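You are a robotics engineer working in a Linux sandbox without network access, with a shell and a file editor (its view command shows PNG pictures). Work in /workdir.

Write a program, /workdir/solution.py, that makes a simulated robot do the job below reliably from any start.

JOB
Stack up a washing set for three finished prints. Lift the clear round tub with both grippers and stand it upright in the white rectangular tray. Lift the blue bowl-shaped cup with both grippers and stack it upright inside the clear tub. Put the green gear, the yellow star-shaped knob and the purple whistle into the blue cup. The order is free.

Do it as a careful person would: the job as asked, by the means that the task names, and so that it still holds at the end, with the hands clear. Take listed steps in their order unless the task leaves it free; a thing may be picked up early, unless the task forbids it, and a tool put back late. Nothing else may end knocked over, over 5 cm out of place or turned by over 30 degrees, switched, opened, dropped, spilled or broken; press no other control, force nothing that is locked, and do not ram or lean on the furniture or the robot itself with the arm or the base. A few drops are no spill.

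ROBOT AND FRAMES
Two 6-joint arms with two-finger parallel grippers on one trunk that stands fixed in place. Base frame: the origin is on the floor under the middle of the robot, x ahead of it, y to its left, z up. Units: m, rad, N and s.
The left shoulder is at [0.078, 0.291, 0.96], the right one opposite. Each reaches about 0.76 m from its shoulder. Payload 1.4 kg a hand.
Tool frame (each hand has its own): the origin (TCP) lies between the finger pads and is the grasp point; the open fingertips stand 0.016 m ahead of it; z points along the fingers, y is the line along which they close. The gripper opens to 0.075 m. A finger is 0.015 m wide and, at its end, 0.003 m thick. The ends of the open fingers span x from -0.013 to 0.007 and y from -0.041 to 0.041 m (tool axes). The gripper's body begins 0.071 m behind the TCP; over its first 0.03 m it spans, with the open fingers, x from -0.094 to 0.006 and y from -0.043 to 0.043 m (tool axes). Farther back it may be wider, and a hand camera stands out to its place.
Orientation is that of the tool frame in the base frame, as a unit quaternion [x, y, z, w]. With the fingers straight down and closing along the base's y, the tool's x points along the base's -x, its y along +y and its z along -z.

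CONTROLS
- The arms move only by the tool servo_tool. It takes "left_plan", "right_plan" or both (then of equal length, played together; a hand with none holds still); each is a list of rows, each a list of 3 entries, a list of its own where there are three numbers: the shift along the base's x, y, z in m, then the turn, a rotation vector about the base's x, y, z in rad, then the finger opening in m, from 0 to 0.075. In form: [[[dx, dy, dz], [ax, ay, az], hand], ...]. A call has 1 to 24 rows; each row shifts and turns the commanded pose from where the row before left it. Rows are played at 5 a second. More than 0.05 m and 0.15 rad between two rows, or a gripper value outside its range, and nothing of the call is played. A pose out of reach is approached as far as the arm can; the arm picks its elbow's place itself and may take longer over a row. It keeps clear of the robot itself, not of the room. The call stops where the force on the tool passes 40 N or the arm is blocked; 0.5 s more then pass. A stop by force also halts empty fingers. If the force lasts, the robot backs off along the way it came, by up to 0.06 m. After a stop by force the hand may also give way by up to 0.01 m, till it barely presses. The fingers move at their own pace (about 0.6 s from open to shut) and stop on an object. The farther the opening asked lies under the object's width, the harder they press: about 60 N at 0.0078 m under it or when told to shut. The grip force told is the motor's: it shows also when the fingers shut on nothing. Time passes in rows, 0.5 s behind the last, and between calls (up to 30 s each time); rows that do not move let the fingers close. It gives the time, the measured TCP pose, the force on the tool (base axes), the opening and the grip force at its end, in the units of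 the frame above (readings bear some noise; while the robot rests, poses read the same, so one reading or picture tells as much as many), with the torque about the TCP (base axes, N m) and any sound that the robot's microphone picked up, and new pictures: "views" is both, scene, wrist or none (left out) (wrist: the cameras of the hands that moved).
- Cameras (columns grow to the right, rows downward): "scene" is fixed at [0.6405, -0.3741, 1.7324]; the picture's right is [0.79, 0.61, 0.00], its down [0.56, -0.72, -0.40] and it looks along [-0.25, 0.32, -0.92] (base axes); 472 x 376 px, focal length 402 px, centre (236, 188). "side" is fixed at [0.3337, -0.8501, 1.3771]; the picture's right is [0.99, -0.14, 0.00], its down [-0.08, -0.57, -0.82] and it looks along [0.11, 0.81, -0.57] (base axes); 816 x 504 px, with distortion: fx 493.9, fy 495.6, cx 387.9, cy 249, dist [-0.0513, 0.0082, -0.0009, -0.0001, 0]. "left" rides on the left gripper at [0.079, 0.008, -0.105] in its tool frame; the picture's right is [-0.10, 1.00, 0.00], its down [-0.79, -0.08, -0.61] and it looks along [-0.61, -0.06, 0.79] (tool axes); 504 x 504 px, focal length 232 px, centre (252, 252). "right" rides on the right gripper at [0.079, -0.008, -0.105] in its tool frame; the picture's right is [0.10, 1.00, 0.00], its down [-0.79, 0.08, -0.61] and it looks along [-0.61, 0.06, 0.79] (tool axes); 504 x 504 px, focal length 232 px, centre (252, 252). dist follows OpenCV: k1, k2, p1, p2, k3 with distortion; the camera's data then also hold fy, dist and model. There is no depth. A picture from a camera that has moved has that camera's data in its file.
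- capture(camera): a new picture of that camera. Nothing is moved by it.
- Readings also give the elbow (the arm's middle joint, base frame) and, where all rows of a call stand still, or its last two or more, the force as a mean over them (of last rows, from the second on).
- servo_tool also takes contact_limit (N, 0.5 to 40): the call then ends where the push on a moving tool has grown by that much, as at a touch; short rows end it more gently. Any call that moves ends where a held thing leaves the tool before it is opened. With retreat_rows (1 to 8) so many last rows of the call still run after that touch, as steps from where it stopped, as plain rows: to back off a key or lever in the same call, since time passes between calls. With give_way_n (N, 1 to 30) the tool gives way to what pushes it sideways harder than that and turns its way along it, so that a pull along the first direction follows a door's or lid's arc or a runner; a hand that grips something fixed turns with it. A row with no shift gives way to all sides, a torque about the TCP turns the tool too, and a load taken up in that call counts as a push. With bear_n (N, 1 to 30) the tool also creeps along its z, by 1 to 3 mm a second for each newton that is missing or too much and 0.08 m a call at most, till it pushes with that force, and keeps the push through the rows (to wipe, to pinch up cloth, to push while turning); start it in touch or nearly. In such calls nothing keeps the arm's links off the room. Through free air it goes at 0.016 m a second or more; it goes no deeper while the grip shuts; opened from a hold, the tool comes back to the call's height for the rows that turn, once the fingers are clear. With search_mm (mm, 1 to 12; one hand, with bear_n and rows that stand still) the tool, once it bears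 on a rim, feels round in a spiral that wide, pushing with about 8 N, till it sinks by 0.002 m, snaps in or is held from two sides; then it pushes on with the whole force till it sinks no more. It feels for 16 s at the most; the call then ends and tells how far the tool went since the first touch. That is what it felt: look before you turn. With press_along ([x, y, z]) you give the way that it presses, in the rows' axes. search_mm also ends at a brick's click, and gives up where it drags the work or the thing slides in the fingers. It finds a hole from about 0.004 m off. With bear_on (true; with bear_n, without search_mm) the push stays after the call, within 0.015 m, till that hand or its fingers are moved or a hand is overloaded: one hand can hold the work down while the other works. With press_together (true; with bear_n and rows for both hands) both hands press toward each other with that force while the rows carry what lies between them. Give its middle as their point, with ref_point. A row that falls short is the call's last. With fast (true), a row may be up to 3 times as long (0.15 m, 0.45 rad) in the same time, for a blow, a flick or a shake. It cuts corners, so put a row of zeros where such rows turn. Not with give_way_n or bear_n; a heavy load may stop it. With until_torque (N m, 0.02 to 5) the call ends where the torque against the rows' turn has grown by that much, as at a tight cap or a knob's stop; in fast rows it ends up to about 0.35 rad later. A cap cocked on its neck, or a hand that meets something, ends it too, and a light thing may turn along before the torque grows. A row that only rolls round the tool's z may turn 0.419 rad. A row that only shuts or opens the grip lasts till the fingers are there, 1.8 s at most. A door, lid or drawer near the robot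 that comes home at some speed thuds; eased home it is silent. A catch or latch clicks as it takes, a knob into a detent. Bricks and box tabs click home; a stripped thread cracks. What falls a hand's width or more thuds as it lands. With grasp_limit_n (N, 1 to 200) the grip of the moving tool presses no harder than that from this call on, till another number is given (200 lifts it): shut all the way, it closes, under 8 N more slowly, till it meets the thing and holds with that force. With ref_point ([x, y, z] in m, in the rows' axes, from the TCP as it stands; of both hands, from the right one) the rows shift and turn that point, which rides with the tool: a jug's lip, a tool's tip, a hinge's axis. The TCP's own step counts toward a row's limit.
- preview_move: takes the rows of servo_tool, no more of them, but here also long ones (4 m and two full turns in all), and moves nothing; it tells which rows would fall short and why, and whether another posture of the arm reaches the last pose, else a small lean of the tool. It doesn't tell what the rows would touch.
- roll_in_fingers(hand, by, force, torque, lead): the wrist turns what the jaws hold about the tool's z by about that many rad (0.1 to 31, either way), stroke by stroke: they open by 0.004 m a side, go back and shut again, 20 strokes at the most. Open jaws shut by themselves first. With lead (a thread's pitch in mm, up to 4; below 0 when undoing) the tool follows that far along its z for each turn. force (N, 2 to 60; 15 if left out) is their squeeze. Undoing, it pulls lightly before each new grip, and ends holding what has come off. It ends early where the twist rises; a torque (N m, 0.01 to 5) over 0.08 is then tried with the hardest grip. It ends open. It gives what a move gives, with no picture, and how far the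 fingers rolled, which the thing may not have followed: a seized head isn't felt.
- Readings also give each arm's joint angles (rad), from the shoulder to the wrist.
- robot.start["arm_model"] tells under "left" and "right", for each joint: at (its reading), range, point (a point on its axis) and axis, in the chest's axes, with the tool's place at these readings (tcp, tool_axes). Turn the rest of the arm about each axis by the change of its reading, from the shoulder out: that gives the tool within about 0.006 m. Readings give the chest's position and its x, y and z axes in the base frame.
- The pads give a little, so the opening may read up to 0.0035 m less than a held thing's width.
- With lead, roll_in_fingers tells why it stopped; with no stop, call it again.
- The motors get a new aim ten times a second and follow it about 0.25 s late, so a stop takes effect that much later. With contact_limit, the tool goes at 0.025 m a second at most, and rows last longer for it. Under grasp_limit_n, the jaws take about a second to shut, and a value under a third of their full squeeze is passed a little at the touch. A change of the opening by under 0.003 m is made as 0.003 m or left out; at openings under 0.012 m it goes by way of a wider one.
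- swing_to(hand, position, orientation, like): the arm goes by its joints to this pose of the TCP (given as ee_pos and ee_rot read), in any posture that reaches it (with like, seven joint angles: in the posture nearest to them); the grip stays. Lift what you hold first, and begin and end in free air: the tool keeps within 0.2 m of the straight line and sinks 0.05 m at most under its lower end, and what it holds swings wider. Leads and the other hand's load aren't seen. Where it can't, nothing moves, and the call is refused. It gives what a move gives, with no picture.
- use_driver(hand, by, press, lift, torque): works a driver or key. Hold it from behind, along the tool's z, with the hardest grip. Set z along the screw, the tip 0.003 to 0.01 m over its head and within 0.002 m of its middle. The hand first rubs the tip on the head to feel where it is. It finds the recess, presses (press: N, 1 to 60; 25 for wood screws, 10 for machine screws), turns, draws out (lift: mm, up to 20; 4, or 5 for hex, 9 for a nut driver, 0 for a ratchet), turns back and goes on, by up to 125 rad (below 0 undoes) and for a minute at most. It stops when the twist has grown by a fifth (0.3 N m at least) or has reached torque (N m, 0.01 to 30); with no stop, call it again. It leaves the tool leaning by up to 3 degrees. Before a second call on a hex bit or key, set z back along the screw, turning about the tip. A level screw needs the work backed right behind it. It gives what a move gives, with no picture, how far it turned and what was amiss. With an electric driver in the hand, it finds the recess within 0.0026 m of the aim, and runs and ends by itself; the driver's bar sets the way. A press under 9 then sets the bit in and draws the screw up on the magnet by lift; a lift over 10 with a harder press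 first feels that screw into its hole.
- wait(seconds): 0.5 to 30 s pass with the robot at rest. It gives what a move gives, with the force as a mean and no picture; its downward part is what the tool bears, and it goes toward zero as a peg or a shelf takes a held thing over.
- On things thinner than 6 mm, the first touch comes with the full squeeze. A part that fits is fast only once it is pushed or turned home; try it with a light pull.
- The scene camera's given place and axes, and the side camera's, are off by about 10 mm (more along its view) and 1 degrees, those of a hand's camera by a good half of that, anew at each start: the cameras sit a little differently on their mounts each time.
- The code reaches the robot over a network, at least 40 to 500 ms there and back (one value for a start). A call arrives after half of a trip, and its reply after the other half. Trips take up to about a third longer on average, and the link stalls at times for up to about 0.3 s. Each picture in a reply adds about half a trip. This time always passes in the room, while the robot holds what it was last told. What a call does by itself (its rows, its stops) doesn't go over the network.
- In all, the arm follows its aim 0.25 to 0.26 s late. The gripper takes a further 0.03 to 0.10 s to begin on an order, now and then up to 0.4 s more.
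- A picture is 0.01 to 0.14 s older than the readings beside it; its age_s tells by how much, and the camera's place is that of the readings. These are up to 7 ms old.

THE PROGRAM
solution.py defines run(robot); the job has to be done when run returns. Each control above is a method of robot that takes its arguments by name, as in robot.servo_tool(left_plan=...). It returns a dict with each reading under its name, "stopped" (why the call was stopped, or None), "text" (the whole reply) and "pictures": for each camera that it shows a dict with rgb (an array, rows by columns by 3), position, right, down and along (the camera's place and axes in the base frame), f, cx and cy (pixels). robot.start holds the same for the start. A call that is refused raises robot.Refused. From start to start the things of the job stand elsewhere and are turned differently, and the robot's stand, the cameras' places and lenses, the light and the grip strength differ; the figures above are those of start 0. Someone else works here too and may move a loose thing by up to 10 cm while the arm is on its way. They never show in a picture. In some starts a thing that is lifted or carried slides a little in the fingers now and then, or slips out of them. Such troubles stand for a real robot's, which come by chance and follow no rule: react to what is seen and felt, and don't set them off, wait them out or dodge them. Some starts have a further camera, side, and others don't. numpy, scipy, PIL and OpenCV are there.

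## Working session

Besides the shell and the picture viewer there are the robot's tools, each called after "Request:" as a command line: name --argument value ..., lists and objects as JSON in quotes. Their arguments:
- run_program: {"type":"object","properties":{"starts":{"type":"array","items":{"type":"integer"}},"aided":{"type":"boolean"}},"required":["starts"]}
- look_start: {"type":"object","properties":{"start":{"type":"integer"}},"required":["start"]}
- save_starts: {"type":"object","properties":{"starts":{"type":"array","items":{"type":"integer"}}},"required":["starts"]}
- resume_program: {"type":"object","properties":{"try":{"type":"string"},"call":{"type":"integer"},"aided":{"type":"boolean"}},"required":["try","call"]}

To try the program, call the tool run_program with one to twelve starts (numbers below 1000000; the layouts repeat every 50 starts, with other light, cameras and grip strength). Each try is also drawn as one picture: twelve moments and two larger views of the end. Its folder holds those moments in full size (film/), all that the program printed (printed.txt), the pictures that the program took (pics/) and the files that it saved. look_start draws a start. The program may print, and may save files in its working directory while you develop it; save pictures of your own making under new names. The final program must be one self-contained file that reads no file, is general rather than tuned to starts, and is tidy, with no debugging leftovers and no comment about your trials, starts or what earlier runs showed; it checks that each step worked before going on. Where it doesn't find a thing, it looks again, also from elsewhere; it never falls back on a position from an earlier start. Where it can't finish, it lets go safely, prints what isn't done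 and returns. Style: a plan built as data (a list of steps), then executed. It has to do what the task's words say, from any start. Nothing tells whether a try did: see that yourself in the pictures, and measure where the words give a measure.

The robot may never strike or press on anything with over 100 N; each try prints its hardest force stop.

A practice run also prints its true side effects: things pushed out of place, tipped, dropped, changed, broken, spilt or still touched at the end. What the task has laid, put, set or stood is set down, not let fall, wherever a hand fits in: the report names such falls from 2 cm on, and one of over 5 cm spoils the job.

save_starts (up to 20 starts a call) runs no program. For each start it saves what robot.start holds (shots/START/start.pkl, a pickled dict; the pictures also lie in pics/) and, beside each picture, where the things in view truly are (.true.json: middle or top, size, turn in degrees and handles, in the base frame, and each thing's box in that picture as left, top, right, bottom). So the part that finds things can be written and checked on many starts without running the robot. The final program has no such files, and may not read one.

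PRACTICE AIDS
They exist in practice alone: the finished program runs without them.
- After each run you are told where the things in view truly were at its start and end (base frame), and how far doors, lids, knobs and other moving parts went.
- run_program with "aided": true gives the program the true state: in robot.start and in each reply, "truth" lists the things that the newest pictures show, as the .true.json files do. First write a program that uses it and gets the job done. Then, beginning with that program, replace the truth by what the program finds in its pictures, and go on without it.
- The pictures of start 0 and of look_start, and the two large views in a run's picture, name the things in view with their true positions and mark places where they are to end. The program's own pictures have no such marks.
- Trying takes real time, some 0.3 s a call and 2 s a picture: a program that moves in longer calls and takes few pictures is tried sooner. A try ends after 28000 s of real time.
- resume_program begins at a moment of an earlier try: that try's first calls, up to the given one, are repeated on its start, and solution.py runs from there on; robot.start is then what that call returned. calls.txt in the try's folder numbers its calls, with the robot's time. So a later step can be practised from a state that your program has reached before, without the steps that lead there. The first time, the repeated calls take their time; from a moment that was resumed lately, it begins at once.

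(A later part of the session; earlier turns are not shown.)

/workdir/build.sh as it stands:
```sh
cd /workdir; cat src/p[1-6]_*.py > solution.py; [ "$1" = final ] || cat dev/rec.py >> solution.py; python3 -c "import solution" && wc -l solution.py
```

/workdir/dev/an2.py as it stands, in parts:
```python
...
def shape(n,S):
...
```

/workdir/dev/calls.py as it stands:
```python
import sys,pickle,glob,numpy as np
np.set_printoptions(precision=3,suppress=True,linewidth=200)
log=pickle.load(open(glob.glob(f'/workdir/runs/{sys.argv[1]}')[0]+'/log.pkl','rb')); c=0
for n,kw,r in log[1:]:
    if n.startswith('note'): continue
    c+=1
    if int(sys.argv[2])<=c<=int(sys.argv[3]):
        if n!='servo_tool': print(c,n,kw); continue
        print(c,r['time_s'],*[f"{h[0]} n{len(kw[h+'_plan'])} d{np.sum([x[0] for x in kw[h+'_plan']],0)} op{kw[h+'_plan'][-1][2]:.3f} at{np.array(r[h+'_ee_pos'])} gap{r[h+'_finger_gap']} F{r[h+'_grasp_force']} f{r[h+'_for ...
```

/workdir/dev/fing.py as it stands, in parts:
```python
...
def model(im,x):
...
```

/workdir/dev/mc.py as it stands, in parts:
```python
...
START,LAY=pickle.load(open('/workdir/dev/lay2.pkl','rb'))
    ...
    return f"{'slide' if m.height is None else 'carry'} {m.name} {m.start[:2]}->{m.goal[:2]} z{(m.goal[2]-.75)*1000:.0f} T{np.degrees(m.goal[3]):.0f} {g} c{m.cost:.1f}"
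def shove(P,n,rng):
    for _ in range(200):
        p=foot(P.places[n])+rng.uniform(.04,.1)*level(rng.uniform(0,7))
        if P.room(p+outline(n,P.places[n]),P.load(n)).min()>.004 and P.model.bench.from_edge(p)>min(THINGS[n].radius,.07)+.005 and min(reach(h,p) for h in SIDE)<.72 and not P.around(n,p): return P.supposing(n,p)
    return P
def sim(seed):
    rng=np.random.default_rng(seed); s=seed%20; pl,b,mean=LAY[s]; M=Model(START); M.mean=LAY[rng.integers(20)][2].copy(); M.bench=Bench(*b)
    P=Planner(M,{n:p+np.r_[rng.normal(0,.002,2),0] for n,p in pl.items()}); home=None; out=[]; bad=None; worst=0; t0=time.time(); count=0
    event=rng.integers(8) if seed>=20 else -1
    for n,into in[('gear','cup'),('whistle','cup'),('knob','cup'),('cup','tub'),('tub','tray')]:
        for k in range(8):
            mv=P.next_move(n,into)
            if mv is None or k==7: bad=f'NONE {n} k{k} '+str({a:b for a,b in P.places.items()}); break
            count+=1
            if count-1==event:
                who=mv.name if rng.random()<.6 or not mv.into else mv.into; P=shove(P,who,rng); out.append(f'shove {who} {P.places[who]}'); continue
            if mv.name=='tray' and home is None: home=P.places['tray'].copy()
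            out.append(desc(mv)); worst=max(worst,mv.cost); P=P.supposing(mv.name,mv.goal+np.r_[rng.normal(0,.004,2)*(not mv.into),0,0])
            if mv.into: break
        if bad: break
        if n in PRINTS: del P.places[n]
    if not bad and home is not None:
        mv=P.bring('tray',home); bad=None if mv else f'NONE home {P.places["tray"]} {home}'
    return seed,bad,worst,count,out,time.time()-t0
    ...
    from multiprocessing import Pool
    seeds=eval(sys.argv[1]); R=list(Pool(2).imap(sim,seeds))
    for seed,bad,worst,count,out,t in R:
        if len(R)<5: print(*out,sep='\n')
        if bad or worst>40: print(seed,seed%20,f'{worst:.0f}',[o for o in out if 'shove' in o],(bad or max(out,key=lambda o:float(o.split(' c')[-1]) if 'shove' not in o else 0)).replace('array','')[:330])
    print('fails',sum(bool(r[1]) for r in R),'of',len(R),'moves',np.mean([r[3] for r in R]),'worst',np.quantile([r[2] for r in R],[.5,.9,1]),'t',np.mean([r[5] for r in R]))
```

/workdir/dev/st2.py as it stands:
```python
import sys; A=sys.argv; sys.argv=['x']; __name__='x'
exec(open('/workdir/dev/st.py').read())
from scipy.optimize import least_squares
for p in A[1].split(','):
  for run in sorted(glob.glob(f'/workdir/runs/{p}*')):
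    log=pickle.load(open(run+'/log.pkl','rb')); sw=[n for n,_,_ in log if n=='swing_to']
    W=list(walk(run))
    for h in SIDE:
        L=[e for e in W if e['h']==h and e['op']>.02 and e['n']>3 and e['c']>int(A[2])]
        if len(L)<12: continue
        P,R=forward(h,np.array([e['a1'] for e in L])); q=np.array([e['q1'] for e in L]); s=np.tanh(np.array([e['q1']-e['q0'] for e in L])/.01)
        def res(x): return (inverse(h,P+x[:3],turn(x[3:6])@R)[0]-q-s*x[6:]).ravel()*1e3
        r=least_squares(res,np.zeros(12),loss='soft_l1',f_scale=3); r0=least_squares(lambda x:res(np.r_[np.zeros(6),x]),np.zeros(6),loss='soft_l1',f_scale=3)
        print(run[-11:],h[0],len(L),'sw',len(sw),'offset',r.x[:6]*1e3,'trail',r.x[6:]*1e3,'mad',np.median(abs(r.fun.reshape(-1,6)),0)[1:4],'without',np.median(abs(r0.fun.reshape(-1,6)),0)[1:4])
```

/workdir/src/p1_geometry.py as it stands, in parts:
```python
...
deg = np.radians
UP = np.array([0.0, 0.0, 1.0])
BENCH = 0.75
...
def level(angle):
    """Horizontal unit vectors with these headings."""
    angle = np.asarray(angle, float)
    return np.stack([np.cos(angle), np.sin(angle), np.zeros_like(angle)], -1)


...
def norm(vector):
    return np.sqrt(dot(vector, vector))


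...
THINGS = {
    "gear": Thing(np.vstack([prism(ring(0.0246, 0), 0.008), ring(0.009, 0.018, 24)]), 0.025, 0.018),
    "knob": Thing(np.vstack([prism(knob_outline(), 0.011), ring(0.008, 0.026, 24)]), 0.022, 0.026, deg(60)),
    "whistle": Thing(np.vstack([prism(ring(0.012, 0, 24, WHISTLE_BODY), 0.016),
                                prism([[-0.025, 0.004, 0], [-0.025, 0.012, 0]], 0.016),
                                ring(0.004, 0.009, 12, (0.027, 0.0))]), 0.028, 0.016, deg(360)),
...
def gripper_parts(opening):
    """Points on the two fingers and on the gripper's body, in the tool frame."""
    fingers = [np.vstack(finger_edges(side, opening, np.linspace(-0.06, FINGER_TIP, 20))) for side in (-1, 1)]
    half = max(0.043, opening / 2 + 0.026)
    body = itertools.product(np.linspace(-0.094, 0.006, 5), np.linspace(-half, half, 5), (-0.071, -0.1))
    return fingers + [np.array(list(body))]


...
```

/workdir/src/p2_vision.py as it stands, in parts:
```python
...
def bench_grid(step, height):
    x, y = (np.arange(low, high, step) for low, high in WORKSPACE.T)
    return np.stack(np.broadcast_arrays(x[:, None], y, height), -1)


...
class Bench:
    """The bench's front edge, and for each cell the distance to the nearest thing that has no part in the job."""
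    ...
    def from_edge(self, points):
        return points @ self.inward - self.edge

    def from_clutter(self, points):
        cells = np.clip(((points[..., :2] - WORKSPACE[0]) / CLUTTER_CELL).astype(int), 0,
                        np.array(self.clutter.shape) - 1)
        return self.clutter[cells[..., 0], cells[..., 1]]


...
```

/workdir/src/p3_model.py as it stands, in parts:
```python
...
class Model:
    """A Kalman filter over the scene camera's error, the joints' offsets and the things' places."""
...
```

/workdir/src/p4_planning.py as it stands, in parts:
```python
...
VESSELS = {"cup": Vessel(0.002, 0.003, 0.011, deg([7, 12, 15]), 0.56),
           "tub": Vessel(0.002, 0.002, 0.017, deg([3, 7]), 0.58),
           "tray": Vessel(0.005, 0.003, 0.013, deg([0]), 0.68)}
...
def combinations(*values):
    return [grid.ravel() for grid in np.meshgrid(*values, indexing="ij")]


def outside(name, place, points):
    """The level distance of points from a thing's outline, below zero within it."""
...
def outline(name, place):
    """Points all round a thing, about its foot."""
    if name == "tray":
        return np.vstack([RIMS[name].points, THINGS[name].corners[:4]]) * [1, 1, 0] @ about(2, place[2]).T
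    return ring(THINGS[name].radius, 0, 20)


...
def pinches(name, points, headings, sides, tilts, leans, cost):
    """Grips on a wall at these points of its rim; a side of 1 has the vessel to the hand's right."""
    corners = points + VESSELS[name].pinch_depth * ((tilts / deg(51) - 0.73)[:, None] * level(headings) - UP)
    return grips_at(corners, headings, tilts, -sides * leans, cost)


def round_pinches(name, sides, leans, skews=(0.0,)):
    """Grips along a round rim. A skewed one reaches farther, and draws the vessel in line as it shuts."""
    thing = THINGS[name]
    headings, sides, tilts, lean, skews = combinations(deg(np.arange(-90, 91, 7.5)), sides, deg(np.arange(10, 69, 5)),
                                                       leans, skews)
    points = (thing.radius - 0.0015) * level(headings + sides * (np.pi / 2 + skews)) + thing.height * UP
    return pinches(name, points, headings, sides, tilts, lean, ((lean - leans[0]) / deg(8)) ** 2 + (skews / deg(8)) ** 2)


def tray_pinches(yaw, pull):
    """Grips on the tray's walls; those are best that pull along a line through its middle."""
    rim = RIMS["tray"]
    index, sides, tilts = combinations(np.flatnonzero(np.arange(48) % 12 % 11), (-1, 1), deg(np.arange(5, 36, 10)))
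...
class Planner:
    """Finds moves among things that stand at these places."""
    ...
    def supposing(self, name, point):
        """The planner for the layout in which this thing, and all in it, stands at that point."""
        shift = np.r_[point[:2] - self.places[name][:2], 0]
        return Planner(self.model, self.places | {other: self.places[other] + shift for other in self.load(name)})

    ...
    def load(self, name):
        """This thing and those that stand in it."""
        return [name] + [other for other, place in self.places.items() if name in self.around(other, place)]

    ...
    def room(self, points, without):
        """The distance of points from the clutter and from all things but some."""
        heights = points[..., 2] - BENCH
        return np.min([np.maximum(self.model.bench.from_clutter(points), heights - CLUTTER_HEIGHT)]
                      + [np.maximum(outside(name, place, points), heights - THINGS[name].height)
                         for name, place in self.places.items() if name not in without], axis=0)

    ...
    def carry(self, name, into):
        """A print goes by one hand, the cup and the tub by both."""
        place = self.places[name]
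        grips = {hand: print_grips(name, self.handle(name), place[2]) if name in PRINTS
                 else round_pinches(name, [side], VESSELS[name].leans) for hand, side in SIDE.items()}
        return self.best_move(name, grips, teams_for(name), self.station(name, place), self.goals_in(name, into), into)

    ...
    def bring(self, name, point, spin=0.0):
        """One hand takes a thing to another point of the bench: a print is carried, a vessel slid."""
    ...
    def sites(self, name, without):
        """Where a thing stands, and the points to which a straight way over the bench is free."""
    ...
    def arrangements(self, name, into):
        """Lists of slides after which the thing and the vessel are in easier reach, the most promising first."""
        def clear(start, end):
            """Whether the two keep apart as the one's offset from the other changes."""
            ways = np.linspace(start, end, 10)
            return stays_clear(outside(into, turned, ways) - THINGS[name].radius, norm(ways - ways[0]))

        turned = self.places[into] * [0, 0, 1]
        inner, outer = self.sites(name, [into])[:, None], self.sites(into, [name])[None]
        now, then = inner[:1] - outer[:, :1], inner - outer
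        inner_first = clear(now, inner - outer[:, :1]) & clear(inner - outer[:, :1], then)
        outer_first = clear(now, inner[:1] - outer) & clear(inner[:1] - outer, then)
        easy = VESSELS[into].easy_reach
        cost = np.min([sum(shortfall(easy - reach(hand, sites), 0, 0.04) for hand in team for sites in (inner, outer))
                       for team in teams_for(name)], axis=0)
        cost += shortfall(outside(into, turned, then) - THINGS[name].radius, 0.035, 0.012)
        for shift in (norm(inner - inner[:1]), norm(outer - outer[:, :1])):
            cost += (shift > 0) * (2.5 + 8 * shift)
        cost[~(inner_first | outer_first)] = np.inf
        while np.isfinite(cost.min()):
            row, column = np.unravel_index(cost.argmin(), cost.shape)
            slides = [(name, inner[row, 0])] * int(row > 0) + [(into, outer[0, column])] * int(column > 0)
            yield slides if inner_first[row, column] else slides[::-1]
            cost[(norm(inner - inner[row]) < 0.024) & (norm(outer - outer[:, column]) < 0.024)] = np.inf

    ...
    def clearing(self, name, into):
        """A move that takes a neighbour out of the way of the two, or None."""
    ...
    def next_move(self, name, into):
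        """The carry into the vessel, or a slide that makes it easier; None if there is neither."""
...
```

Request:
run_program --starts '[65,69,100,101]' --aided true

```text
start 65: the program ran to its end; ended at 463 s after 231 calls; force stops 0; side effects: none; picture: runs/020_start65/film.png
truly, at the start (base frame, m): wash tub middle [0.705, -0.028, 0.795], turned 177.0 degrees; done output tray top [0.559, -0.227, 0.753], turned 8.0 degrees; weighing cup middle [0.64, 0.226, 0.78], turned 103.0 degrees; wash tub top [0.705, -0.028, 0.752], turned 177.0 degrees; printed gear middle [0.493, 0.002, 0.759], turned 49.0 degrees; printed knob middle [0.553, -0.086, 0.763], turned 120.0 degrees; printed whistle middle [0.511, 0.08, 0.758], turned 154.0 degrees; output tray middle [0.559, -0.227, 0.77], turned 8.0 degrees
truly, at the end (base frame, m): wash tub middle [0.521, -0.232, 0.799], turned 173.0 degrees; done output tray top [0.559, -0.227, 0.753], turned 8.0 degrees; weighing cup middle [0.523, -0.232, 0.788], turned 102.0 degrees; wash tub top [0.521, -0.232, 0.756], turned 173.0 degrees; printed gear middle [0.531, -0.22, 0.774], turned 78.0 degrees; printed knob middle [0.517, -0.242, 0.795], turned 114.0 degrees; printed whistle middle [0.536, -0.225, 0.793], turned -47.0 degrees; output tray middle [0.559, -0.227, 0.77], turned 8.0 degrees
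truly, parts that move: red roller wheel crush rib slides from 0 (shut) to 6 (open) mm: 0 at the start, 0 to 0 on the way, 0 at the end; white roller wheel crush rib slides from 0 (shut) to 6 (open) mm: 0 at the start, 0 to 0 on the way, 0 at the end; insert press power switch turns from -7 (shut) to 7 (open) degrees: -7 at the start, -7 to -7 on the way, -7 at the end; filament dryer material dial turns from 0 (shut) to 120 (open) degrees: 0 at the start, 0 to 0 on the way, 0 at the end; teal housing pilot wall slides from 0 (shut) to 6 (open) mm: 0 at the start, 0 to 0 on the way, 0 at the end
put the gear into the cup: DEV dropped
put the gear into the cup: the fingers do not get round the gear
put the whistle into the cup: DEV dropped
put the knob into the cup: the knob is not held
put the knob into the cup: DEV dropped
The washing set is stacked.
cpu 25

start 69: the program ran to its end; ended at 477 s after 238 calls; force stops 0; side effects: none; picture: runs/020_start69/film.png
truly, at the start (base frame, m): wash tub middle [0.609, -0.112, 0.795], turned -4.0 degrees; done output tray top [0.559, -0.43, 0.753], turned -76.0 degrees; weighing cup middle [0.618, 0.126, 0.78], turned 97.0 degrees; wash tub top [0.609, -0.112, 0.752], turned -4.0 degrees; printed gear middle [0.497, -0.096, 0.759], turned -77.0 degrees; printed knob middle [0.462, -0.209, 0.763], turned 47.0 degrees; printed whistle middle [0.536, 0.009, 0.758], turned -112.0 degrees; output tray middle [0.559, -0.43, 0.77], turned -76.0 degrees
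truly, at the end (base frame, m): wash tub middle [0.549, -0.394, 0.799], turned -19.0 degrees; done output tray top [0.562, -0.423, 0.753], turned -75.0 degrees; weighing cup middle [0.555, -0.396, 0.788], turned 117.0 degrees; wash tub top [0.549, -0.394, 0.756], turned -19.0 degrees; printed gear middle [0.556, -0.395, 0.771], turned -172.0 degrees; printed knob middle [0.556, -0.392, 0.809], turned 32.0 degrees; printed whistle middle [0.548, -0.389, 0.788], turned 18.0 degrees; output tray middle [0.562, -0.423, 0.77], turned -75.0 degrees
truly, parts that move: red roller wheel crush rib slides from 0 (shut) to 6 (open) mm: 0 at the start, 0 to 0 on the way, 0 at the end; insert press power switch turns from -7 (shut) to 7 (open) degrees: -7 at the start, -7 to -7 on the way, -7 at the end; white roller wheel crush rib slides from 0 (shut) to 6 (open) mm: 0 at the start, 0 to 0 on the way, 0 at the end; yellow housing pilot wall slides from 0 (shut) to 6 (open) mm: 0 at the start, 0 to 0 on the way, 0 at the end
put the gear into the cup: DEV dropped
put the gear into the cup: the fingers do not get round the gear
put the whistle into the cup: DEV dropped
put the knob into the cup: DEV dropped
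The washing set is stacked.
cpu 24

start 100: the program ran to its end; ended at 1001 s after 530 calls; force stops 0; side effects: ready gear2 on the floor; picture: runs/020_start100/film.png
truly, at the start (base frame, m): wash tub middle [0.542, 0.003, 0.795], turned -92.0 degrees; done output tray top [0.535, -0.38, 0.753], turned -1.0 degrees; weighing cup middle [0.573, 0.177, 0.78], turned -165.0 degrees; wash tub top [0.542, 0.003, 0.752], turned -92.0 degrees; printed gear middle [0.437, 0.086, 0.759], turned 88.0 degrees; printed knob middle [0.462, -0.137, 0.763], turned -32.0 degrees; printed whistle middle [0.458, 0.194, 0.758], turned -35.0 degrees
truly, at the end (base frame, m): wash tub middle [0.506, -0.383, 0.799], turned -92.0 degrees; done output tray top [0.54, -0.378, 0.753], turned 0.0 degrees; weighing cup middle [0.511, -0.383, 0.788], turned -142.0 degrees; wash tub top [0.506, -0.383, 0.756], turned -92.0 degrees; printed gear middle [0.757, -0.428, 0.024], turned 178.0 degrees; printed knob middle [0.499, -0.385, 0.79], turned -132.0 degrees; printed whistle middle [0.515, -0.382, 0.77], turned 121.0 degrees; output tray middle [0.54, -0.378, 0.77], turned 0.0 degrees
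truly, parts that move: red roller wheel crush rib slides from 0 (shut) to 6 (open) mm: 0 at the start, 0 to 0 on the way, 0 at the end; white roller wheel crush rib slides from 0 (shut) to 6 (open) mm: 0 at the start, 0 to 0 on the way, 0 at the end; hot air gun trigger slides from 0 (shut) to 6 (open) mm: -0 at the start, -0 to -0 on the way, -0 at the end; insert press power switch turns from -7 (shut) to 7 (open) degrees: -7 at the start, -7 to -7 on the way, -7 at the end; yellow housing pilot wall slides from 0 (shut) to 6 (open) mm: 0 at the start, 0 to 0 on the way, 0 at the end
put the gear into the cup: DEV dropped
put the gear into the cup: not found: gear
put the gear into the cup: not found: gear
put the gear into the cup: not found: gear
put the gear into the cup: not found: gear
put the gear into the cup: not found: gear
put the gear into the cup: not found: gear
put the whistle into the cup: DEV dropped
put the knob into the cup: DEV dropped
put the knob into the cup: the fingers do not get round the knob
Not done: put the gear into the cup
cpu 44

start 101: the program ran to its end; ended at 697 s after 360 calls; force stops 0; side effects: none; picture: runs/020_start101/film.png
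truly, at the start (base frame, m): wash tub middle [0.73, 0.003, 0.795], turned -102.0 degrees; done output tray top [0.658, -0.232, 0.753], turned 83.0 degrees; weighing cup middle [0.8, 0.173, 0.78], turned -86.0 degrees; wash tub top [0.73, 0.003, 0.752], turned -102.0 degrees; printed gear middle [0.705, 0.237, 0.759], turned 54.0 degrees; printed knob middle [0.607, -0.002, 0.763], turned -123.0 degrees; printed whistle middle [0.566, 0.1, 0.758], turned 146.0 degrees
truly, at the end (base frame, m): wash tub middle [0.652, -0.208, 0.799], turned -141.0 degrees; done output tray top [0.654, -0.239, 0.753], turned 83.0 degrees; weighing cup middle [0.652, -0.207, 0.788], turned -109.0 degrees; wash tub top [0.652, -0.208, 0.756], turned -141.0 degrees; printed gear middle [0.649, -0.212, 0.771], turned -86.0 degrees; printed knob middle [0.644, -0.196, 0.793], turned 66.0 degrees; printed whistle middle [0.659, -0.22, 0.792], turned 27.0 degrees
truly, parts that move: hot air gun trigger slides from 0 (shut) to 6 (open) mm: -0 at the start, -0 to -0 on the way, -0 at the end; red roller wheel crush rib slides from 0 (shut) to 6 (open) mm: 0 at the start, 0 to 0 on the way, 0 at the end; insert press power switch turns from -7 (shut) to 7 (open) degrees: -7 at the start, -7 to -7 on the way, -7 at the end; filament dryer material dial turns from 0 (shut) to 120 (open) degrees: 0 at the start, 0 to 0 on the way, 0 at the end; white roller wheel crush rib slides from 0 (shut) to 6 (open) mm: 0 at the start, 0 to 0 on the way, 0 at the end; yellow housing pilot wall slides from 0 (shut) to 6 (open) mm: 0 at the start, 0 to 0 on the way, 0 at the end; nozzle cleaner power switch turns from -7 (shut) to 7 (open) degrees: -7 at the start, -7 to -7 on the way, -7 at the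 end
put the gear into the cup: DEV dropped
put the gear into the cup: the fingers do not get round the gear
put the whistle into the cup: DEV dropped
put the knob into the cup: DEV dropped
put the knob into the cup: the knob is only caught by an edge
stack the cup in the tub: the fingers do not get round the tub
stack the cup in the tub: the fingers do not get round the tub
The washing set is stacked.
cpu 100
```

```bash
cd /workdir; export OMP_NUM_THREADS=1 OPENBLAS_NUM_THREADS=1; python3 dev/st2.py 020 7; python3 dev/show.py 020_start101 1 | sed -n '14,60p'; python3 dev/lead.py 020 | grep -v "^   "
```

```text
20_start100 l 124 sw 2 offset [-0.2  2.   0.5  0.3  3.3  0.3] trail [ 3.3 10.1  7.1  5.1  1.3  4.3] mad [4.  5.4 4. ] without [3.6 6.8 6. ]
20_start100 r 108 sw 2 offset [-0.3 -0.2 -0.5  0.5  1.2  3.2] trail [ 1.9 10.1  6.6  5.   2.8  4.9] mad [3.7 4.5 3.4] without [3.5 4.5 3.6]
20_start101 l 96 sw 2 offset [-0.3 -0.3 -1.6  1.2  2.7 -2.1] trail [ 3.4 13.3  4.9  5.6  3.7  5.9] mad [4.1 6.8 5.7] without [4.6 6.9 5.9]
20_start101 r 46 sw 2 offset [-0.3  0.7 -1.  -1.9  1.5  0.9] trail [ 4.  14.2  6.7  6.   4.9  4.9] mad [4.2 3.8 3.3] without [4.9 5.4 4.6]
020_start65 l 72 sw 2 offset [-0.7  0.7  2.7  0.2 -0.5 -0. ] trail [0.5 1.4 0.9 1.1 0.5 0.6] mad [6.1 8.9 7. ] without [3.9 5.2 4.8]
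020_start65 r 18 sw 2 offset [ 0.2 -0.   0.1  0.2 -0.5 -1.1] trail [ 2.  13.6  9.   7.5  4.6  6.1] mad [4.  3.9 3.6] without [3.8 3.5 3.8]
020_start69 l 30 sw 2 offset [-0.3  0.2  1.  -0.4 -0.3  0.5] trail [ 3.8 11.   4.3  6.8  6.5  5.2] mad [4.1 3.2 3.8] without [4.2 3.6 4.5]
020_start69 r 66 sw 2 offset [-1.1 -0.3 -0.7 -0.3  4.2 -0.6] trail [ 4.6 10.4  8.4  6.5  4.7  4.8] mad [2.  4.3 3.9] without [2.5 3.6 4.3]
94      release at [0.582, 0.181, 0.79] foot 31 tilt 180 gap [0.0491]
99 181s carry whistle [0.562 0.104]->[0.583 0.186] z23 T22 ['l h-10 t25 l0'] c1.5
107   !! DEV drop
112   !! DEV dropped
113      release at [0.621, -0.094, 0.762] foot 0 tilt 90 gap [0.0]
117 217s slide tray [ 0.66  -0.229]->[ 0.545 -0.28 ] z0 T0 ['r h84 t35 l0'] c2.6
125      release at [0.543, -0.28, 0.77] foot 0 tilt 0 gap [0.0027]
130 272s carry whistle [ 0.625 -0.087]->[ 0.53  -0.025] z0 T0 ['r h0 t35 l0'] c0.5
140      release at [0.53, -0.027, 0.762] foot 0 tilt 90 gap [0.0148]
145 304s carry whistle [ 0.533 -0.021]->[0.584 0.19 ] z27 T0 ['l h10 t35 l0'] c0.9
158      release at [0.587, 0.183, 0.791] foot 29 tilt 89 gap [0.0152]
163 338s carry knob [0.607 0.004]->[0.574 0.19 ] z33 T0 ['l h-30 t40 l0'] c1.0
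172   !! DEV drop
177   !! DEV dropped
178      release at [0.677, 0.094, 0.765] foot -13 tilt 128 gap [0.0]
183 377s carry knob [0.674 0.108]->[0.571 0.189] z40 T0 ['l h0 t45 l0'] c2.5
189   !! the knob is only caught by an edge
190      release at [0.679, 0.09, 0.77] foot -9 tilt 90 gap [0.0113]
195 399s carry knob [0.678 0.105]->[0.545 0.08 ] z0 T0 ['l h0 t45 l0'] c3.9
210      release at [0.541, 0.071, 0.77] foot -9 tilt 89 gap [0.0254]
215 438s carry knob [0.54  0.083]->[0.571 0.188] z33 T0 ['l h-10 t20 l0'] c0.0
230      release at [0.565, 0.184, 0.803] foot 24 tilt 90 gap [0.0257]
235 473s slide cup [0.569 0.189]->[0.53 0.08] z0 T0 ['l h-90 t20 l7'] c0.0
244      release at [0.535, 0.076, 0.781] foot -1 tilt 2 gap [0.0039]
249 503s slide tub [0.734 0.008]->[ 0.545 -0.055] z0 T0 ['r h45 t65 l-3'] c8.7
258   !! the fingers do not get round the tub
259      release at [0.735, 0.0, 0.795] foot 0 tilt 0 gap [0.0281]
265 530s slide tub [0.734 0.008]->[ 0.545 -0.055] z0 T0 ['r h7 t65 l3'] c8.8
273   !! the fingers do not get round the tub
274      release at [0.734, -0.001, 0.795] foot 0 tilt 0 gap [0.0269]
279 556s slide tub [0.734 0.007]->[ 0.545 -0.055] z0 T0 ['l h15 t65 l-3'] c11.9
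289      release at [0.531, -0.065, 0.797] foot -1 tilt 2 gap [0.0055]
294 587s carry cup [0.531 0.081]->[ 0.537 -0.062] z20 T15 ['l h-30 t35 l-7', 'r h-7 t30 l12'] c9.7
313      release at [0.535, -0.069, 0.799] foot 16 tilt 3 gap [0.0035, 0.0035]
318 629s carry tub [ 0.532 -0.065]->[ 0.552 -0.241] z14 T-15 ['l h-7 t65 l-7', 'r h15 t20 l3'] c5.4
338      release at [0.544, -0.247, 0.803] foot 8 tilt 1 gap [0.0062, 0.0047]
344 670s slide tray [ 0.548 -0.276]->[ 0.663 -0.228] z0 T-0 ['r h84 t35 l0'] c1.7
355      release at [0.654, -0.239, 0.77] foot 0 tilt 0 gap [0.002]
gear 8 lead [ 7.4 10.9 11.4] z [-10.9 -10.3  -6.8   5.2] jump [2.1 3.  3.2] fz [-0.4  1.7  2.3  2.5] gap [16.  16.1 16.8 49.1]
whistle 9 lead [8.2 9.8 9.9] z [-9.4 -9.1 -7.4 -6.4] jump [1.6 5.1 6.4] fz [0.9 1.5 2.2 2.9] gap [15.2 15.2 22.8 24.2]
knob 12 lead [ 7.4  8.8 15.3] z [-8.6 -8.4 -5.8 12.7] jump [2.1 6.4 6.9] fz [-2.2  1.6  2.1  2.4] gap [ 0.  11.8 17.  39.9]
cup 13 lead [ 8.5  9.7 12. ] z [-9.5 -8.9 -7.7 11.1] jump [3.2 4.  4.3] fz [-1.5  1.7  2.1  2.2] gap [3.1 3.1 3.6 4. ]
tub 11 lead [ 7.9 11.3 14.5] z [-10.9 -10.2  -7.5  14.1] jump [2.9 4.1 4.7] fz [-2.9  1.3  2.3  2.6] gap [2.9 3.6 4.7 6.2]
tray 6 lead [7.4 8.6 9.2] z [-7.3 -6.9 -6.2  7.9] jump [3.2 3.8 3.9] fz [-2.1  1.1  2.3  2.6] gap [2.  2.2 2.4 2.7]
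```

```bash
cd /workdir && export OMP_NUM_THREADS=1 OPENBLAS_NUM_THREADS=1; python3 dev/calls.py 020_start101 252 258 | cut -c1-120; python3 dev/st.py 020_start101 252 257; python3 dev/st.py 020_start101 268 272;  python3 dev/st.py 020_start101 282 287; python3 dev/calls.py 020_start101 4 7; cat runs/020_start101/calls.txt | sed -n 1,10p | cut -c1-200
```

```text
252 513.1 r n3 d[ 0.003 -0.001 -0.037] op0.028 at[0.682 0.024 0.888] gap0.0281 F0.1 f[2.5, 0.5, 2.5]  
253 capture {'camera': 'right'}
254 capture {'camera': 'scene'}
255 515.0 r n4 d[-0.    -0.    -0.024] op0.028 at[0.682 0.024 0.865] gap0.0281 F0.1 f[0.0, -0.5, 2.1]  
256 516.6 r n5 d[-0.001 -0.    -0.036] op0.028 at[0.684 0.025 0.835] gap0.0281 F0.2 f[3.4, 1.7, 1.9]  
257 517.6 r n2 d[-0.002 -0.    -0.006] op0.028 at[0.685 0.025 0.833] gap0.0281 F0.3 f[-0.1, -0.2, 2.2]  
258 519.2 r n5 d[0.009 0.002 0.052] op0.028 at[0.686 0.024 0.849] gap0.0281 F0.0 f[0.1, 0.4, -2.6]  
252 3 dcmd [ -2.5  48.6  45.6 -85.3   5.7   7.8] dq [  0.  53.  30. -84.   0.   2.] lead [  1.4   7.9  12.7 -11.   -1.    0.7] ikdiff [ 0.  -1.2  0.9 -0.3  0.6 -1.6]
255 4 dcmd [  0.1  28.1  41.6 -69.2   0.2  -3.1] dq [  0.  26.  40. -68.   0.   0.] lead [  1.5   9.9  14.3 -12.2  -0.8  -2.4] ikdiff [ 0.  -2.5  4.7 -3.2  1.9  0.2]
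256 5 dcmd [  0.   56.9  33.2 -90.1   0.    0. ] dq [  0.  50.  33. -94.   1.   0.] lead [ 1.5 16.8 14.5 -8.3 -1.8 -2.4] ikdiff [ 1.1 -0.1 -0.9  1.   1.7  0.3]
257 2 dcmd [ 0.4  3.8 10.  -4.8 -2.3 -0.7] dq [  0.   0.  12. -24.  -1.  -4.] lead [ 1.9 20.6 12.5 10.9 -3.1  0.8] ikdiff [ 0.9  1.9 -2.8  2.1  2.   2. ]
270 5 dcmd [ -1.7  26.8  43.7 -70.5  -0.1   0. ] dq [ -2.  32.  34. -68.   0.   0.] lead [-0.8 13.   6.7 -8.5 -6.5  2.4] ikdiff [-0.3  0.2  0.8 -2.3 -1.7  0.8]
271 5 dcmd [  1.7  57.   32.8 -89.9  -0.   -0. ] dq [  2.  52.  31. -96.   0.   2.] lead [-1.1 18.   8.5 -2.3 -6.5  0.4] ikdiff [-0.4 -0.9  1.6 -1.3 -0.   0.1]
272 2 dcmd [-2.2  5.   4.   5.  -2.8 -3.7] dq [ -4.  -2.  12. -21.  -4.   0.] lead [ 0.7 25.1  0.4 23.7 -5.3 -3.3] ikdiff [ 1.2  0.7  1.  -2.3  1.4 -0.1]
284 4 dcmd [  3.5  20.4  64.1 -76.    5.7   6.9] dq [  4.  28.  37. -66.   2.   2.] lead [-2.5 14.5 -9.9  7.3  0.8  1.5] ikdiff [-0.9  2.1 -3.4  2.8 -0.6 -0.2]
285 5 dcmd [ -3.   50.4  44.5 -94.9  -2.9  -2.9] dq [ -2.  47.  44. -98.   0.   0.] lead [-3.5 17.9 -9.4 10.4 -2.1 -1.3] ikdiff [-0.8  0.9 -3.3  2.3  0.3 -1.1]
286 3 dcmd [0. 0. 0. 0. 0. 0.] dq [ 0.  0.  2. -9.  0. -3.] lead [ -3.5  17.9 -11.4  19.4  -2.1   1.7] ikdiff [-0.8 -0.2 -0.2 -0.4 -1.2  0.1]
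287 24 dcmd [ 305.6 -469.4  843.6 -217.6  248.3  257.1] dq [ 297. -434.  818. -220.  249.  247.] lead [  5.1 -17.5  14.2  21.8  -2.8  11.8] ikdiff [-0.5 -0.1 -2.3  4.1  2.5  3. ]
4 7.9 l n15 d[-0.218  0.067 -0.085] op0.028 at[0.249 0.331 0.999] gap0.0285 F0.1 f[-1.5, -0.8, -2.4] r n15 d[-0.218 -0.067 -0.085] op0.028 at[ 0.251 -0.329  0.996] gap0.0277 F0.0 f[0.3, 1.1, -0.2]  
5 swing_to {'hand': 'left', 'position': [0.25069103039150986, 0.3300273486923355, 0.9988107303040843], 'orientation': [0.001231971698721531, 0.9999767414058798, -0.003764978853179905, -0.005551921041129218], 'like': [-0.134, -0.129, 0.0, 1.876, 1.407, 1.566, -0.136]}
6 swing_to {'hand': 'right', 'position': [0.25069103039150986, -0.3300273486923355, 0.9988107303040843], 'orientation': [-0.0012319716987215313, 0.9999767414058798, 0.003764978853179908, -0.005551921041129219], 'like': [-0.126, -0.124, 0.0, 1.88, 1.398, 1.567, -0.127]}
7 capture {'camera': 'scene'}
1 3.6 s servo_tool
2 3.7 s capture
3 3.9 s capture
4 7.9 s servo_tool
5 8.7 s swing_to
6 9.5 s swing_to
7 9.5 s capture
8 13.7 s servo_tool
9 13.8 s capture
10 16.4 s servo_tool
```

```bash
cd /workdir && export OMP_NUM_THREADS=1 OPENBLAS_NUM_THREADS=1; python3 - <<'E'
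exec(''.join(open(f'/workdir/src/{f}.py').read() for f in('p1_geometry','p2_vision','p3_model','p4_planning')))
np.set_printoptions(precision=1,suppress=True,linewidth=170)
for name in('cup','tub'):
  T=THINGS[name]; R=T.radius-.001
  for op in(.028,.04):
    for sk in(0,18,33):
        row=[]
        for t in(20,35,45,55,65):
            a=lambda v:np.array([v],float)
            pts=(T.radius-.0015)*level(a(np.pi/2+deg(sk)))+T.height*UP
            G=pinches(name,pts,a(0),a(1),deg(a(t)),a(VESSELS[name].leans[0]),a(0))
            out=[]
            for part in gripper_parts(op)[:2]:
                p=G.offsets[0]+part@G.axes[0].T; p=p[p[:,2]<T.height]; r=norm(p[:,:2])-R+(T.height-p[:,2])*np.tan(VESSELS[name].leans[0]); out.append((r*np.sign(r.mean())).min()*1e3)
            row.append(np.array(out))
        print(name,op,'skew',sk,*row)
E
python3 - <<'E'
import glob,pickle,re,collections
C=collections.Counter()
for run in glob.glob('/workdir/runs/01[467]*'):
    for n,kw,r in pickle.load(open(run+'/log.pkl','rb')):
        if n=='note:move' and kw['name'] in('cup','tub'):
            t=max(int(x) for x in re.findall(r' t(\d+)',kw['text']))
            if t>=55: C[kw['text'][:9],t]+=1
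print(sorted(C.items()))
E
```

```text
cup 0.028 skew 0 [12.4 15.1] [12.1 15. ] [11.9 15. ] [11.6 15. ] [10.7 15. ]
cup 0.028 skew 18 [ 9.  13.2] [ 9.7 13.2] [ 8.8 13.1] [ 7.3 13. ] [ 5.3 13. ]
cup 0.028 skew 33 [ 5.4 10.7] [ 6.4 10.4] [ 5.1 10.2] [ 3.2 10. ] [0.7 9.8]
cup 0.04 skew 0 [18.2 21.1] [17.9 21. ] [17.5 21. ] [17.2 21. ] [16.1 21. ]
cup 0.04 skew 18 [13.6 19.1] [14.5 19.2] [13.4 19.1] [13.9 19.1] [ 9.4 19.1]
cup 0.04 skew 33 [ 8.6 16. ] [ 9.8 16.3] [ 8.4 16. ] [ 9.  15.8] [ 3.6 15.7]
tub 0.028 skew 0 [12.3 14.5] [12.6 14.4] [12.2 14.4] [10.5 14.4] [ 8.  14.4]
tub 0.028 skew 18 [ 7.4 12.4] [ 8.1 12.2] [ 7.2 12. ] [ 3.9 11.8] [-0.4 11.7]
tub 0.028 skew 33 [2.9 9.6] [3.8 9.2] [2.6 8.7] [-1.7  8.1] [-6.9  7.6]
tub 0.04 skew 0 [18.1 20.5] [18.4 20.4] [18.  20.4] [17.3 20.4] [13.2 20.4]
tub 0.04 skew 18 [12.2 18.3] [13.  18.2] [12. 18.] [10.6 17.8] [ 3.8 17.7]
tub 0.04 skew 33 [ 6.5 15.2] [ 7.5 14.9] [ 6.2 14.4] [ 4.4 13.8] [-3.8 13.3]
[(('carry tub', 55), 6), (('carry tub', 60), 11), (('carry tub', 65), 5), (('slide cup', 55), 2), (('slide cup', 65), 1), (('slide tub', 55), 2), (('slide tub', 60), 4), (('slide tub', 65), 1)]
```

```bash
cd /workdir && export OMP_NUM_THREADS=1 OPENBLAS_NUM_THREADS=1; python3 - <<'E'
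def sub(f,a,b,n=1):
    s=open(f).read(); assert s.count(a)==n,(f,a,s.count(a)); open(f,'w').write(s.replace(a,b))
sub('src/p4_planning.py','''    """Grips along a round rim. A skewed one reaches farther, and draws the vessel in line as it shuts."""
    thing = THINGS[name]
    headings, sides, tilts, lean, skews = combinations(deg(np.arange(-90, 91, 7.5)), sides, deg(np.arange(10, 69, 5)),
                                                       leans, skews)
    points = (thing.radius - 0.0015) * level(headings + sides * (np.pi / 2 + skews)) + thing.height * UP
    return pinches(name, points, headings, sides, tilts, lean, ((lean - leans[0]) / deg(8)) ** 2 + (skews / deg(8)) ** 2)
''','''    """Grips along a round rim.

    A skewed one reaches farther, and draws the vessel in line as it shuts. It is set a little
    inward, so that the inner finger clears the wall that curves toward it.
    """
    headings, sides, tilts, lean, skews = combinations(deg(np.arange(-90, 91, 7.5)), sides, deg(np.arange(10, 69, 5)),
                                                       leans, skews)
    radii = THINGS[name].radius - 0.0015 - (skews > 0) * 0.002 * (1 + np.tan(tilts))
    points = radii[:, None] * level(headings + sides * (np.pi / 2 + skews)) + THINGS[name].height * UP
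    return pinches(name, points, headings, sides, tilts, lean, ((lean - leans[0]) ** 2 + skews ** 2) / deg(8) ** 2)
''')
s=open('dev/mc.py').read()
s=s.replace("mv=P.next_move(n,into)\n","mv=P.next_move(n,into)\n            if mv is None: mv=P.clearing(n,into); out.append('shove CLEARING '+(mv.name if mv else 'none'))\n")
s=s.replace("P.load(n)).min()>.004 and","P.load(n)).min()>.001 and (seed<1000 or P.room(p+outline(n,P.places[n]),P.load(n)).min()<.012) and").replace("def shove(P,n,rng):","def shove(P,n,rng,seed):").replace("shove(P,who,rng)","shove(P,who,rng,seed)")
s=s.replace("if bad or worst>40:","if bad or worst>40 or any('CLEAR' in o for o in out):")
open('dev/mc.py','w').write(s)
E
sh build.sh; timeout 570 python3 dev/mc.py "range(1000,1060)"
```

```text
1685 solution.py
```

```bash
cd /workdir; ps aux | grep -c "dev/mc.py"; pkill -f dev/mc.py; grep -c "skews > 0" src/p4_planning.py solution.py; tail -3 solution.py; export OMP_NUM_THREADS=1 OPENBLAS_NUM_THREADS=1; sed -i 's/R=list(Pool(2).imap(sim,seeds))/R=[]\n    for r in Pool(2).imap_unordered(sim,seeds): R.append(r); print(r[0],round(r[5]),end="; ",file=sys.stderr,flush=True)/' dev/mc.py; nohup python3 dev/mc.py "range(1000,1060)" > /tmp/mc.out 2>/tmp/mc.err & sleep 420; cat /tmp/mc.err /tmp/mc.out
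```

```text
1
src/p4_planning.py:1
solution.py:1
    try: _run(_R)
    finally:
        pickle.dump(_R.log,open('log.pkl','wb')); print('cpu %.0f'%(_time.process_time()-t))
1000 14; 1001 17; 1002 11; 1003 14; 1004 16; 1005 19; 1006 18; 1007 13; 1008 16; 1009 18; 1010 16; 1011 13; 1013 17; 1012 26; 1015 12; 1014 18; 1016 13; 1017 12; 1019 14; 1018 20; 1020 19; 1021 20; 1022 13; 1023 22; 1024 16; 1026 10; 1025 30; 1027 20; 1029 17; 1028 20; 1030 16; 1032 21; 1033 16; 1034 18; 1035 13; 1031 94; 1036 14; 1037 15; 1038 22; 1039 20; 1040 12; 1042 14; 1041 25; 1043 17; 
```

```bash
cd /workdir; for i in $(seq 50); do pgrep -f dev/mc.py >/dev/null || break; sleep 10; done; tail -c 200 /tmp/mc.err; echo; cat /tmp/mc.out
```

```text
; 1038 22; 1039 20; 1040 12; 1042 14; 1041 25; 1043 17; 1044 19; 1046 15; 1045 27; 1047 19; 1048 18; 1050 16; 1049 17; 1052 12; 1051 20; 1053 17; 1054 16; 1055 15; 1056 13; 1057 15; 1058 12; 1059 22; 
1012 12 8 ['shove knob [ 0.467 -0.24   0.731]', 'shove CLEARING none'] NONE tub k0 {'tub': ([ 0.499, -0.118,  0.233]), 'cup': ([ 0.504, -0.119,  0.189]), 'tray': ([ 0.524, -0.383,  2.218])}
1031 11 2 ['shove tub [ 0.717 -0.044 -0.098]', 'shove CLEARING none'] NONE cup k2 {'tray': ([ 0.523, -0.267,  1.312]), 'tub': ([ 0.717, -0.044, -0.098]), 'cup': ([ 0.495,  0.1  , -0.15 ])}
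1047 7 7 ['shove cup [0.742 0.252 0.207]', 'shove CLEARING none'] NONE cup k1 {'tray': ([ 0.561, -0.324,  0.069]), 'cup': ([0.742, 0.252, 0.207]), 'tub': ([ 0.663, -0.118,  0.174])}
1057 17 4 ['shove tub [ 0.729  0.081 -0.098]', 'shove CLEARING none'] NONE cup k1 {'tray': ([ 0.566, -0.254,  2.737]), 'tub': ([ 0.729,  0.081, -0.098]), 'cup': ([0.536, 0.339, 0.435])}
fails 4 of 60 moves 9.016666666666667 worst [ 8.877 13.079 16.536] t 18.19833749930064
```

```bash
cd /workdir && export OMP_NUM_THREADS=1 OPENBLAS_NUM_THREADS=1; cat > dev/dbg.py <<'E'
import sys
__name__='x'; exec(open('/workdir/dev/mc.py').read())
def setup(seed,places):
    rng=np.random.default_rng(seed); pl,b,mean=LAY[seed%20]; M=Model(START); M.mean=LAY[rng.integers(20)][2].copy(); M.bench=Bench(*b)
    return Planner(M,{k:np.array(v) for k,v in places.items()})
CASES=[(1012,'tub','tray',{'tub':[0.499,-0.118,0.233],'cup':[0.504,-0.119,0.189],'tray':[0.524,-0.383,2.218]}),
(1031,'cup','tub',{'tray':[0.523,-0.267,1.312],'tub':[0.717,-0.044,-0.098],'cup':[0.495,0.1,-0.15]}),
(1047,'cup','tub',{'tray':[0.561,-0.324,0.069],'cup':[0.742,0.252,0.207],'tub':[0.663,-0.118,0.174]}),
(1057,'cup','tub',{'tray':[0.566,-0.254,2.737],'tub':[0.729,0.081,-0.098],'cup':[0.536,0.339,0.435]})]
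def top(P):
    G=bench_grid(.002,BENCH); v=np.full(G.shape[:2]+(3,),60,np.uint8); v[P.model.bench.from_clutter(G)==0]=(0,0,200); v[P.model.bench.from_edge(G)<0]=(40,90,140)
    for n,p in P.places.items(): v[abs(outside(n,p,G))<.002]=255
    return v[::-1,::-1][:,100:600]
E
python3 - <<'E'
exec(open('/workdir/dev/dbg.py').read())
ims=[]
for seed,n,into,pl in CASES:
    P=setup(seed,pl); ims.append(top(P)); print(seed,'sites',len(P.sites(n,[into])),len(P.sites(into,[n])))
    for slides in itertools.islice(P.arrangements(n,into),5):
        Q=P; o=[]
        for s,pt in slides: m=Q.bring(s,pt); o.append((s,pt[:2],m and round(m.cost))); Q=Q.supposing(s,pt)
        c=Q.carry(n,into); print('   ',o,c and round(c.cost))
cv2.imwrite('v/a.png',np.hstack(ims))
E
```

```text
1012 sites 352 1
    [] None
    [('tub', array([ 0.5  , -0.145]), 0)] None
    [('tub', array([ 0.53 , -0.115]), 0)] None
    [('tub', array([ 0.5  , -0.085]), 0)] None
    [('tub', array([ 0.53 , -0.145]), 0)] None
1031 sites 322 1
    [] None
    [('cup', array([0.5  , 0.065]), 0)] None
    [('cup', array([0.485, 0.125]), 0)] None
    [('cup', array([0.53, 0.05]), 0)] None
    [('cup', array([0.5  , 0.035]), 0)] None
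1047 sites 13 228
    [('cup', array([0.575, 0.035]), 2), ('tub', array([ 0.545, -0.1  ]), 1)] 22
    [('cup', array([0.59, 0.05]), 2), ('tub', array([ 0.545, -0.07 ]), 1)] 45
    [('cup', array([0.575, 0.035]), 2), ('tub', array([ 0.545, -0.13 ]), 1)] 31
    [('cup', array([0.575, 0.035]), 2), ('tub', array([ 0.575, -0.1  ]), 1)] 33
    [('cup', array([0.605, 0.035]), 2), ('tub', array([ 0.545, -0.1  ]), 1)] 41
1057 sites 263 1
    [('cup', array([0.53 , 0.065]), 0)] None
    [('cup', array([0.53 , 0.035]), 0)] None
    [('cup', array([0.53 , 0.005]), 0)] None
    [('cup', array([0.53 , 0.095]), 0)] None
    [('cup', array([0.56, 0.02]), 0)] None
```

View /workdir/v/a.png

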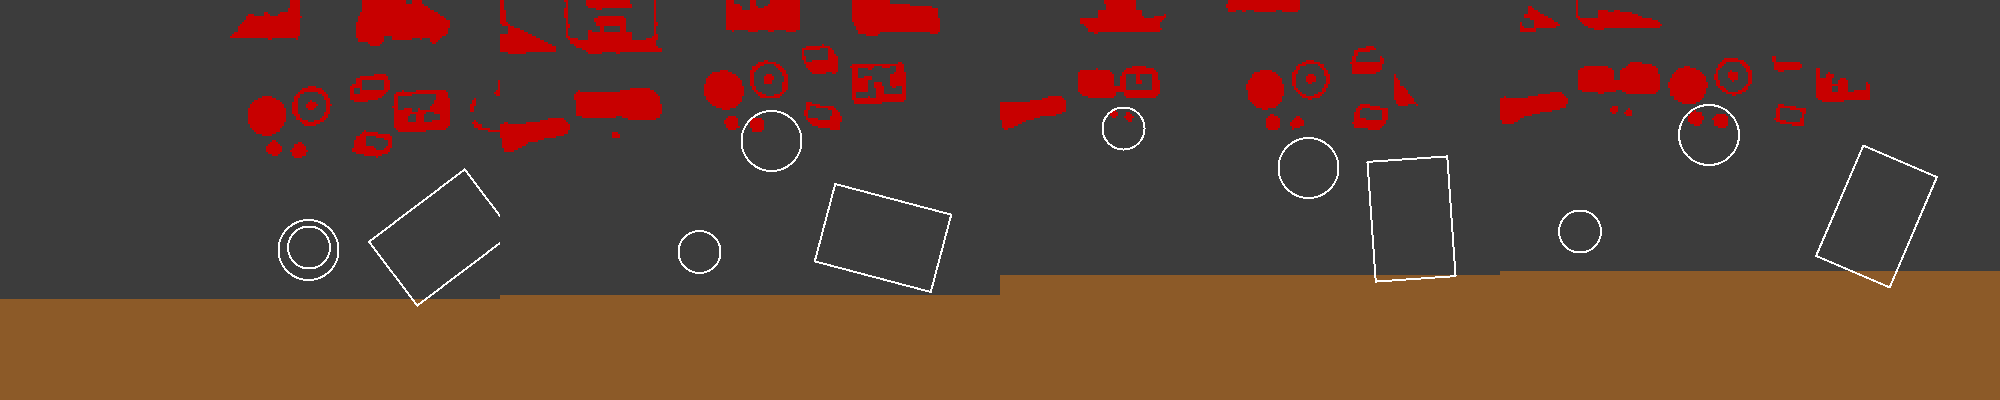

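```bash
cd /workdir && export OMP_NUM_THREADS=1 OPENBLAS_NUM_THREADS=1; python3 - <<'E'
def sub(f,a,b,n=1):
    s=open(f).read(); assert s.count(a)==n,(f,a,s.count(a)); open(f,'w').write(s.replace(a,b))
sub('src/p4_planning.py',"self.sites(name, [into])[:, None], self.sites(into, [name])[None]","self.sites(name, self.load(into))[:, None], self.sites(into, self.load(name))[None]")
sub('dev/mc.py',"if P.room(p+outline(n,P.places[n]),P.load(n)).min()>.001","if P.room(p+np.linspace(0,1,8)[:,None,None]*outline(n,P.places[n]),P.load(n)).min()>.001")
E
sh build.sh; nohup python3 dev/mc.py "list(range(1000,1120))+list(range(20,60))" > /tmp/mc.out 2>/tmp/mc.err & sleep 570; cat /tmp/mc.out; tail -c 100 /tmp/mc.err
```

```text
1685 solution.py
 1055 14; 1054 17; 1056 15; 1057 22; 1058 13; 1060 11; 1059 25; 1061 25; 1062 21; 1063 18; 1064 19; 
```

```bash
for i in $(seq 57); do pgrep -f dev/mc.py >/dev/null || break; sleep 10; done; tail -c 60 /tmp/mc.err; cat /tmp/mc.out
```

```text
4; 1116 14; 1118 20; 1117 26; 20 14; 1119 31; 21 28; 22 19; 
```

```bash
for i in $(seq 57); do pgrep -f "python3 dev/mc.py" >/dev/null || break; [ -s /tmp/mc.out ] && break; sleep 10; done; tail -c 60 /tmp/mc.err; echo; cat /tmp/mc.out
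```

```text
4; 1116 14; 1118 20; 1117 26; 20 14; 1119 31; 21 28; 22 19; 
```

```bash
for i in $(seq 55); do [ -s /tmp/mc.out ] && break; sleep 10; done; tail -c 60 /tmp/mc.err; echo; cat /tmp/mc.out
```

```text
 22; 52 31; 53 20; 54 2; 55 17; 56 26; 57 29; 58 23; 59 25; 
54 14 0 ['shove whistle [0.712 0.134 6.068]', 'shove CLEARING none'] NONE whistle k1 {'cup': ([0.55 , 0.212, 0.133]), 'tub': ([ 0.627, -0.069, -0.085]), 'tray': ([ 0.563, -0.248,  0.016]), 'whistle': ([0.712, 0.134, 6.068]), 'knob': ([0.477, 0.033, 0.713])}
fails 1 of 160 moves 9.25 worst [ 8.916 13.079 16.833] t 19.13526768684387
```

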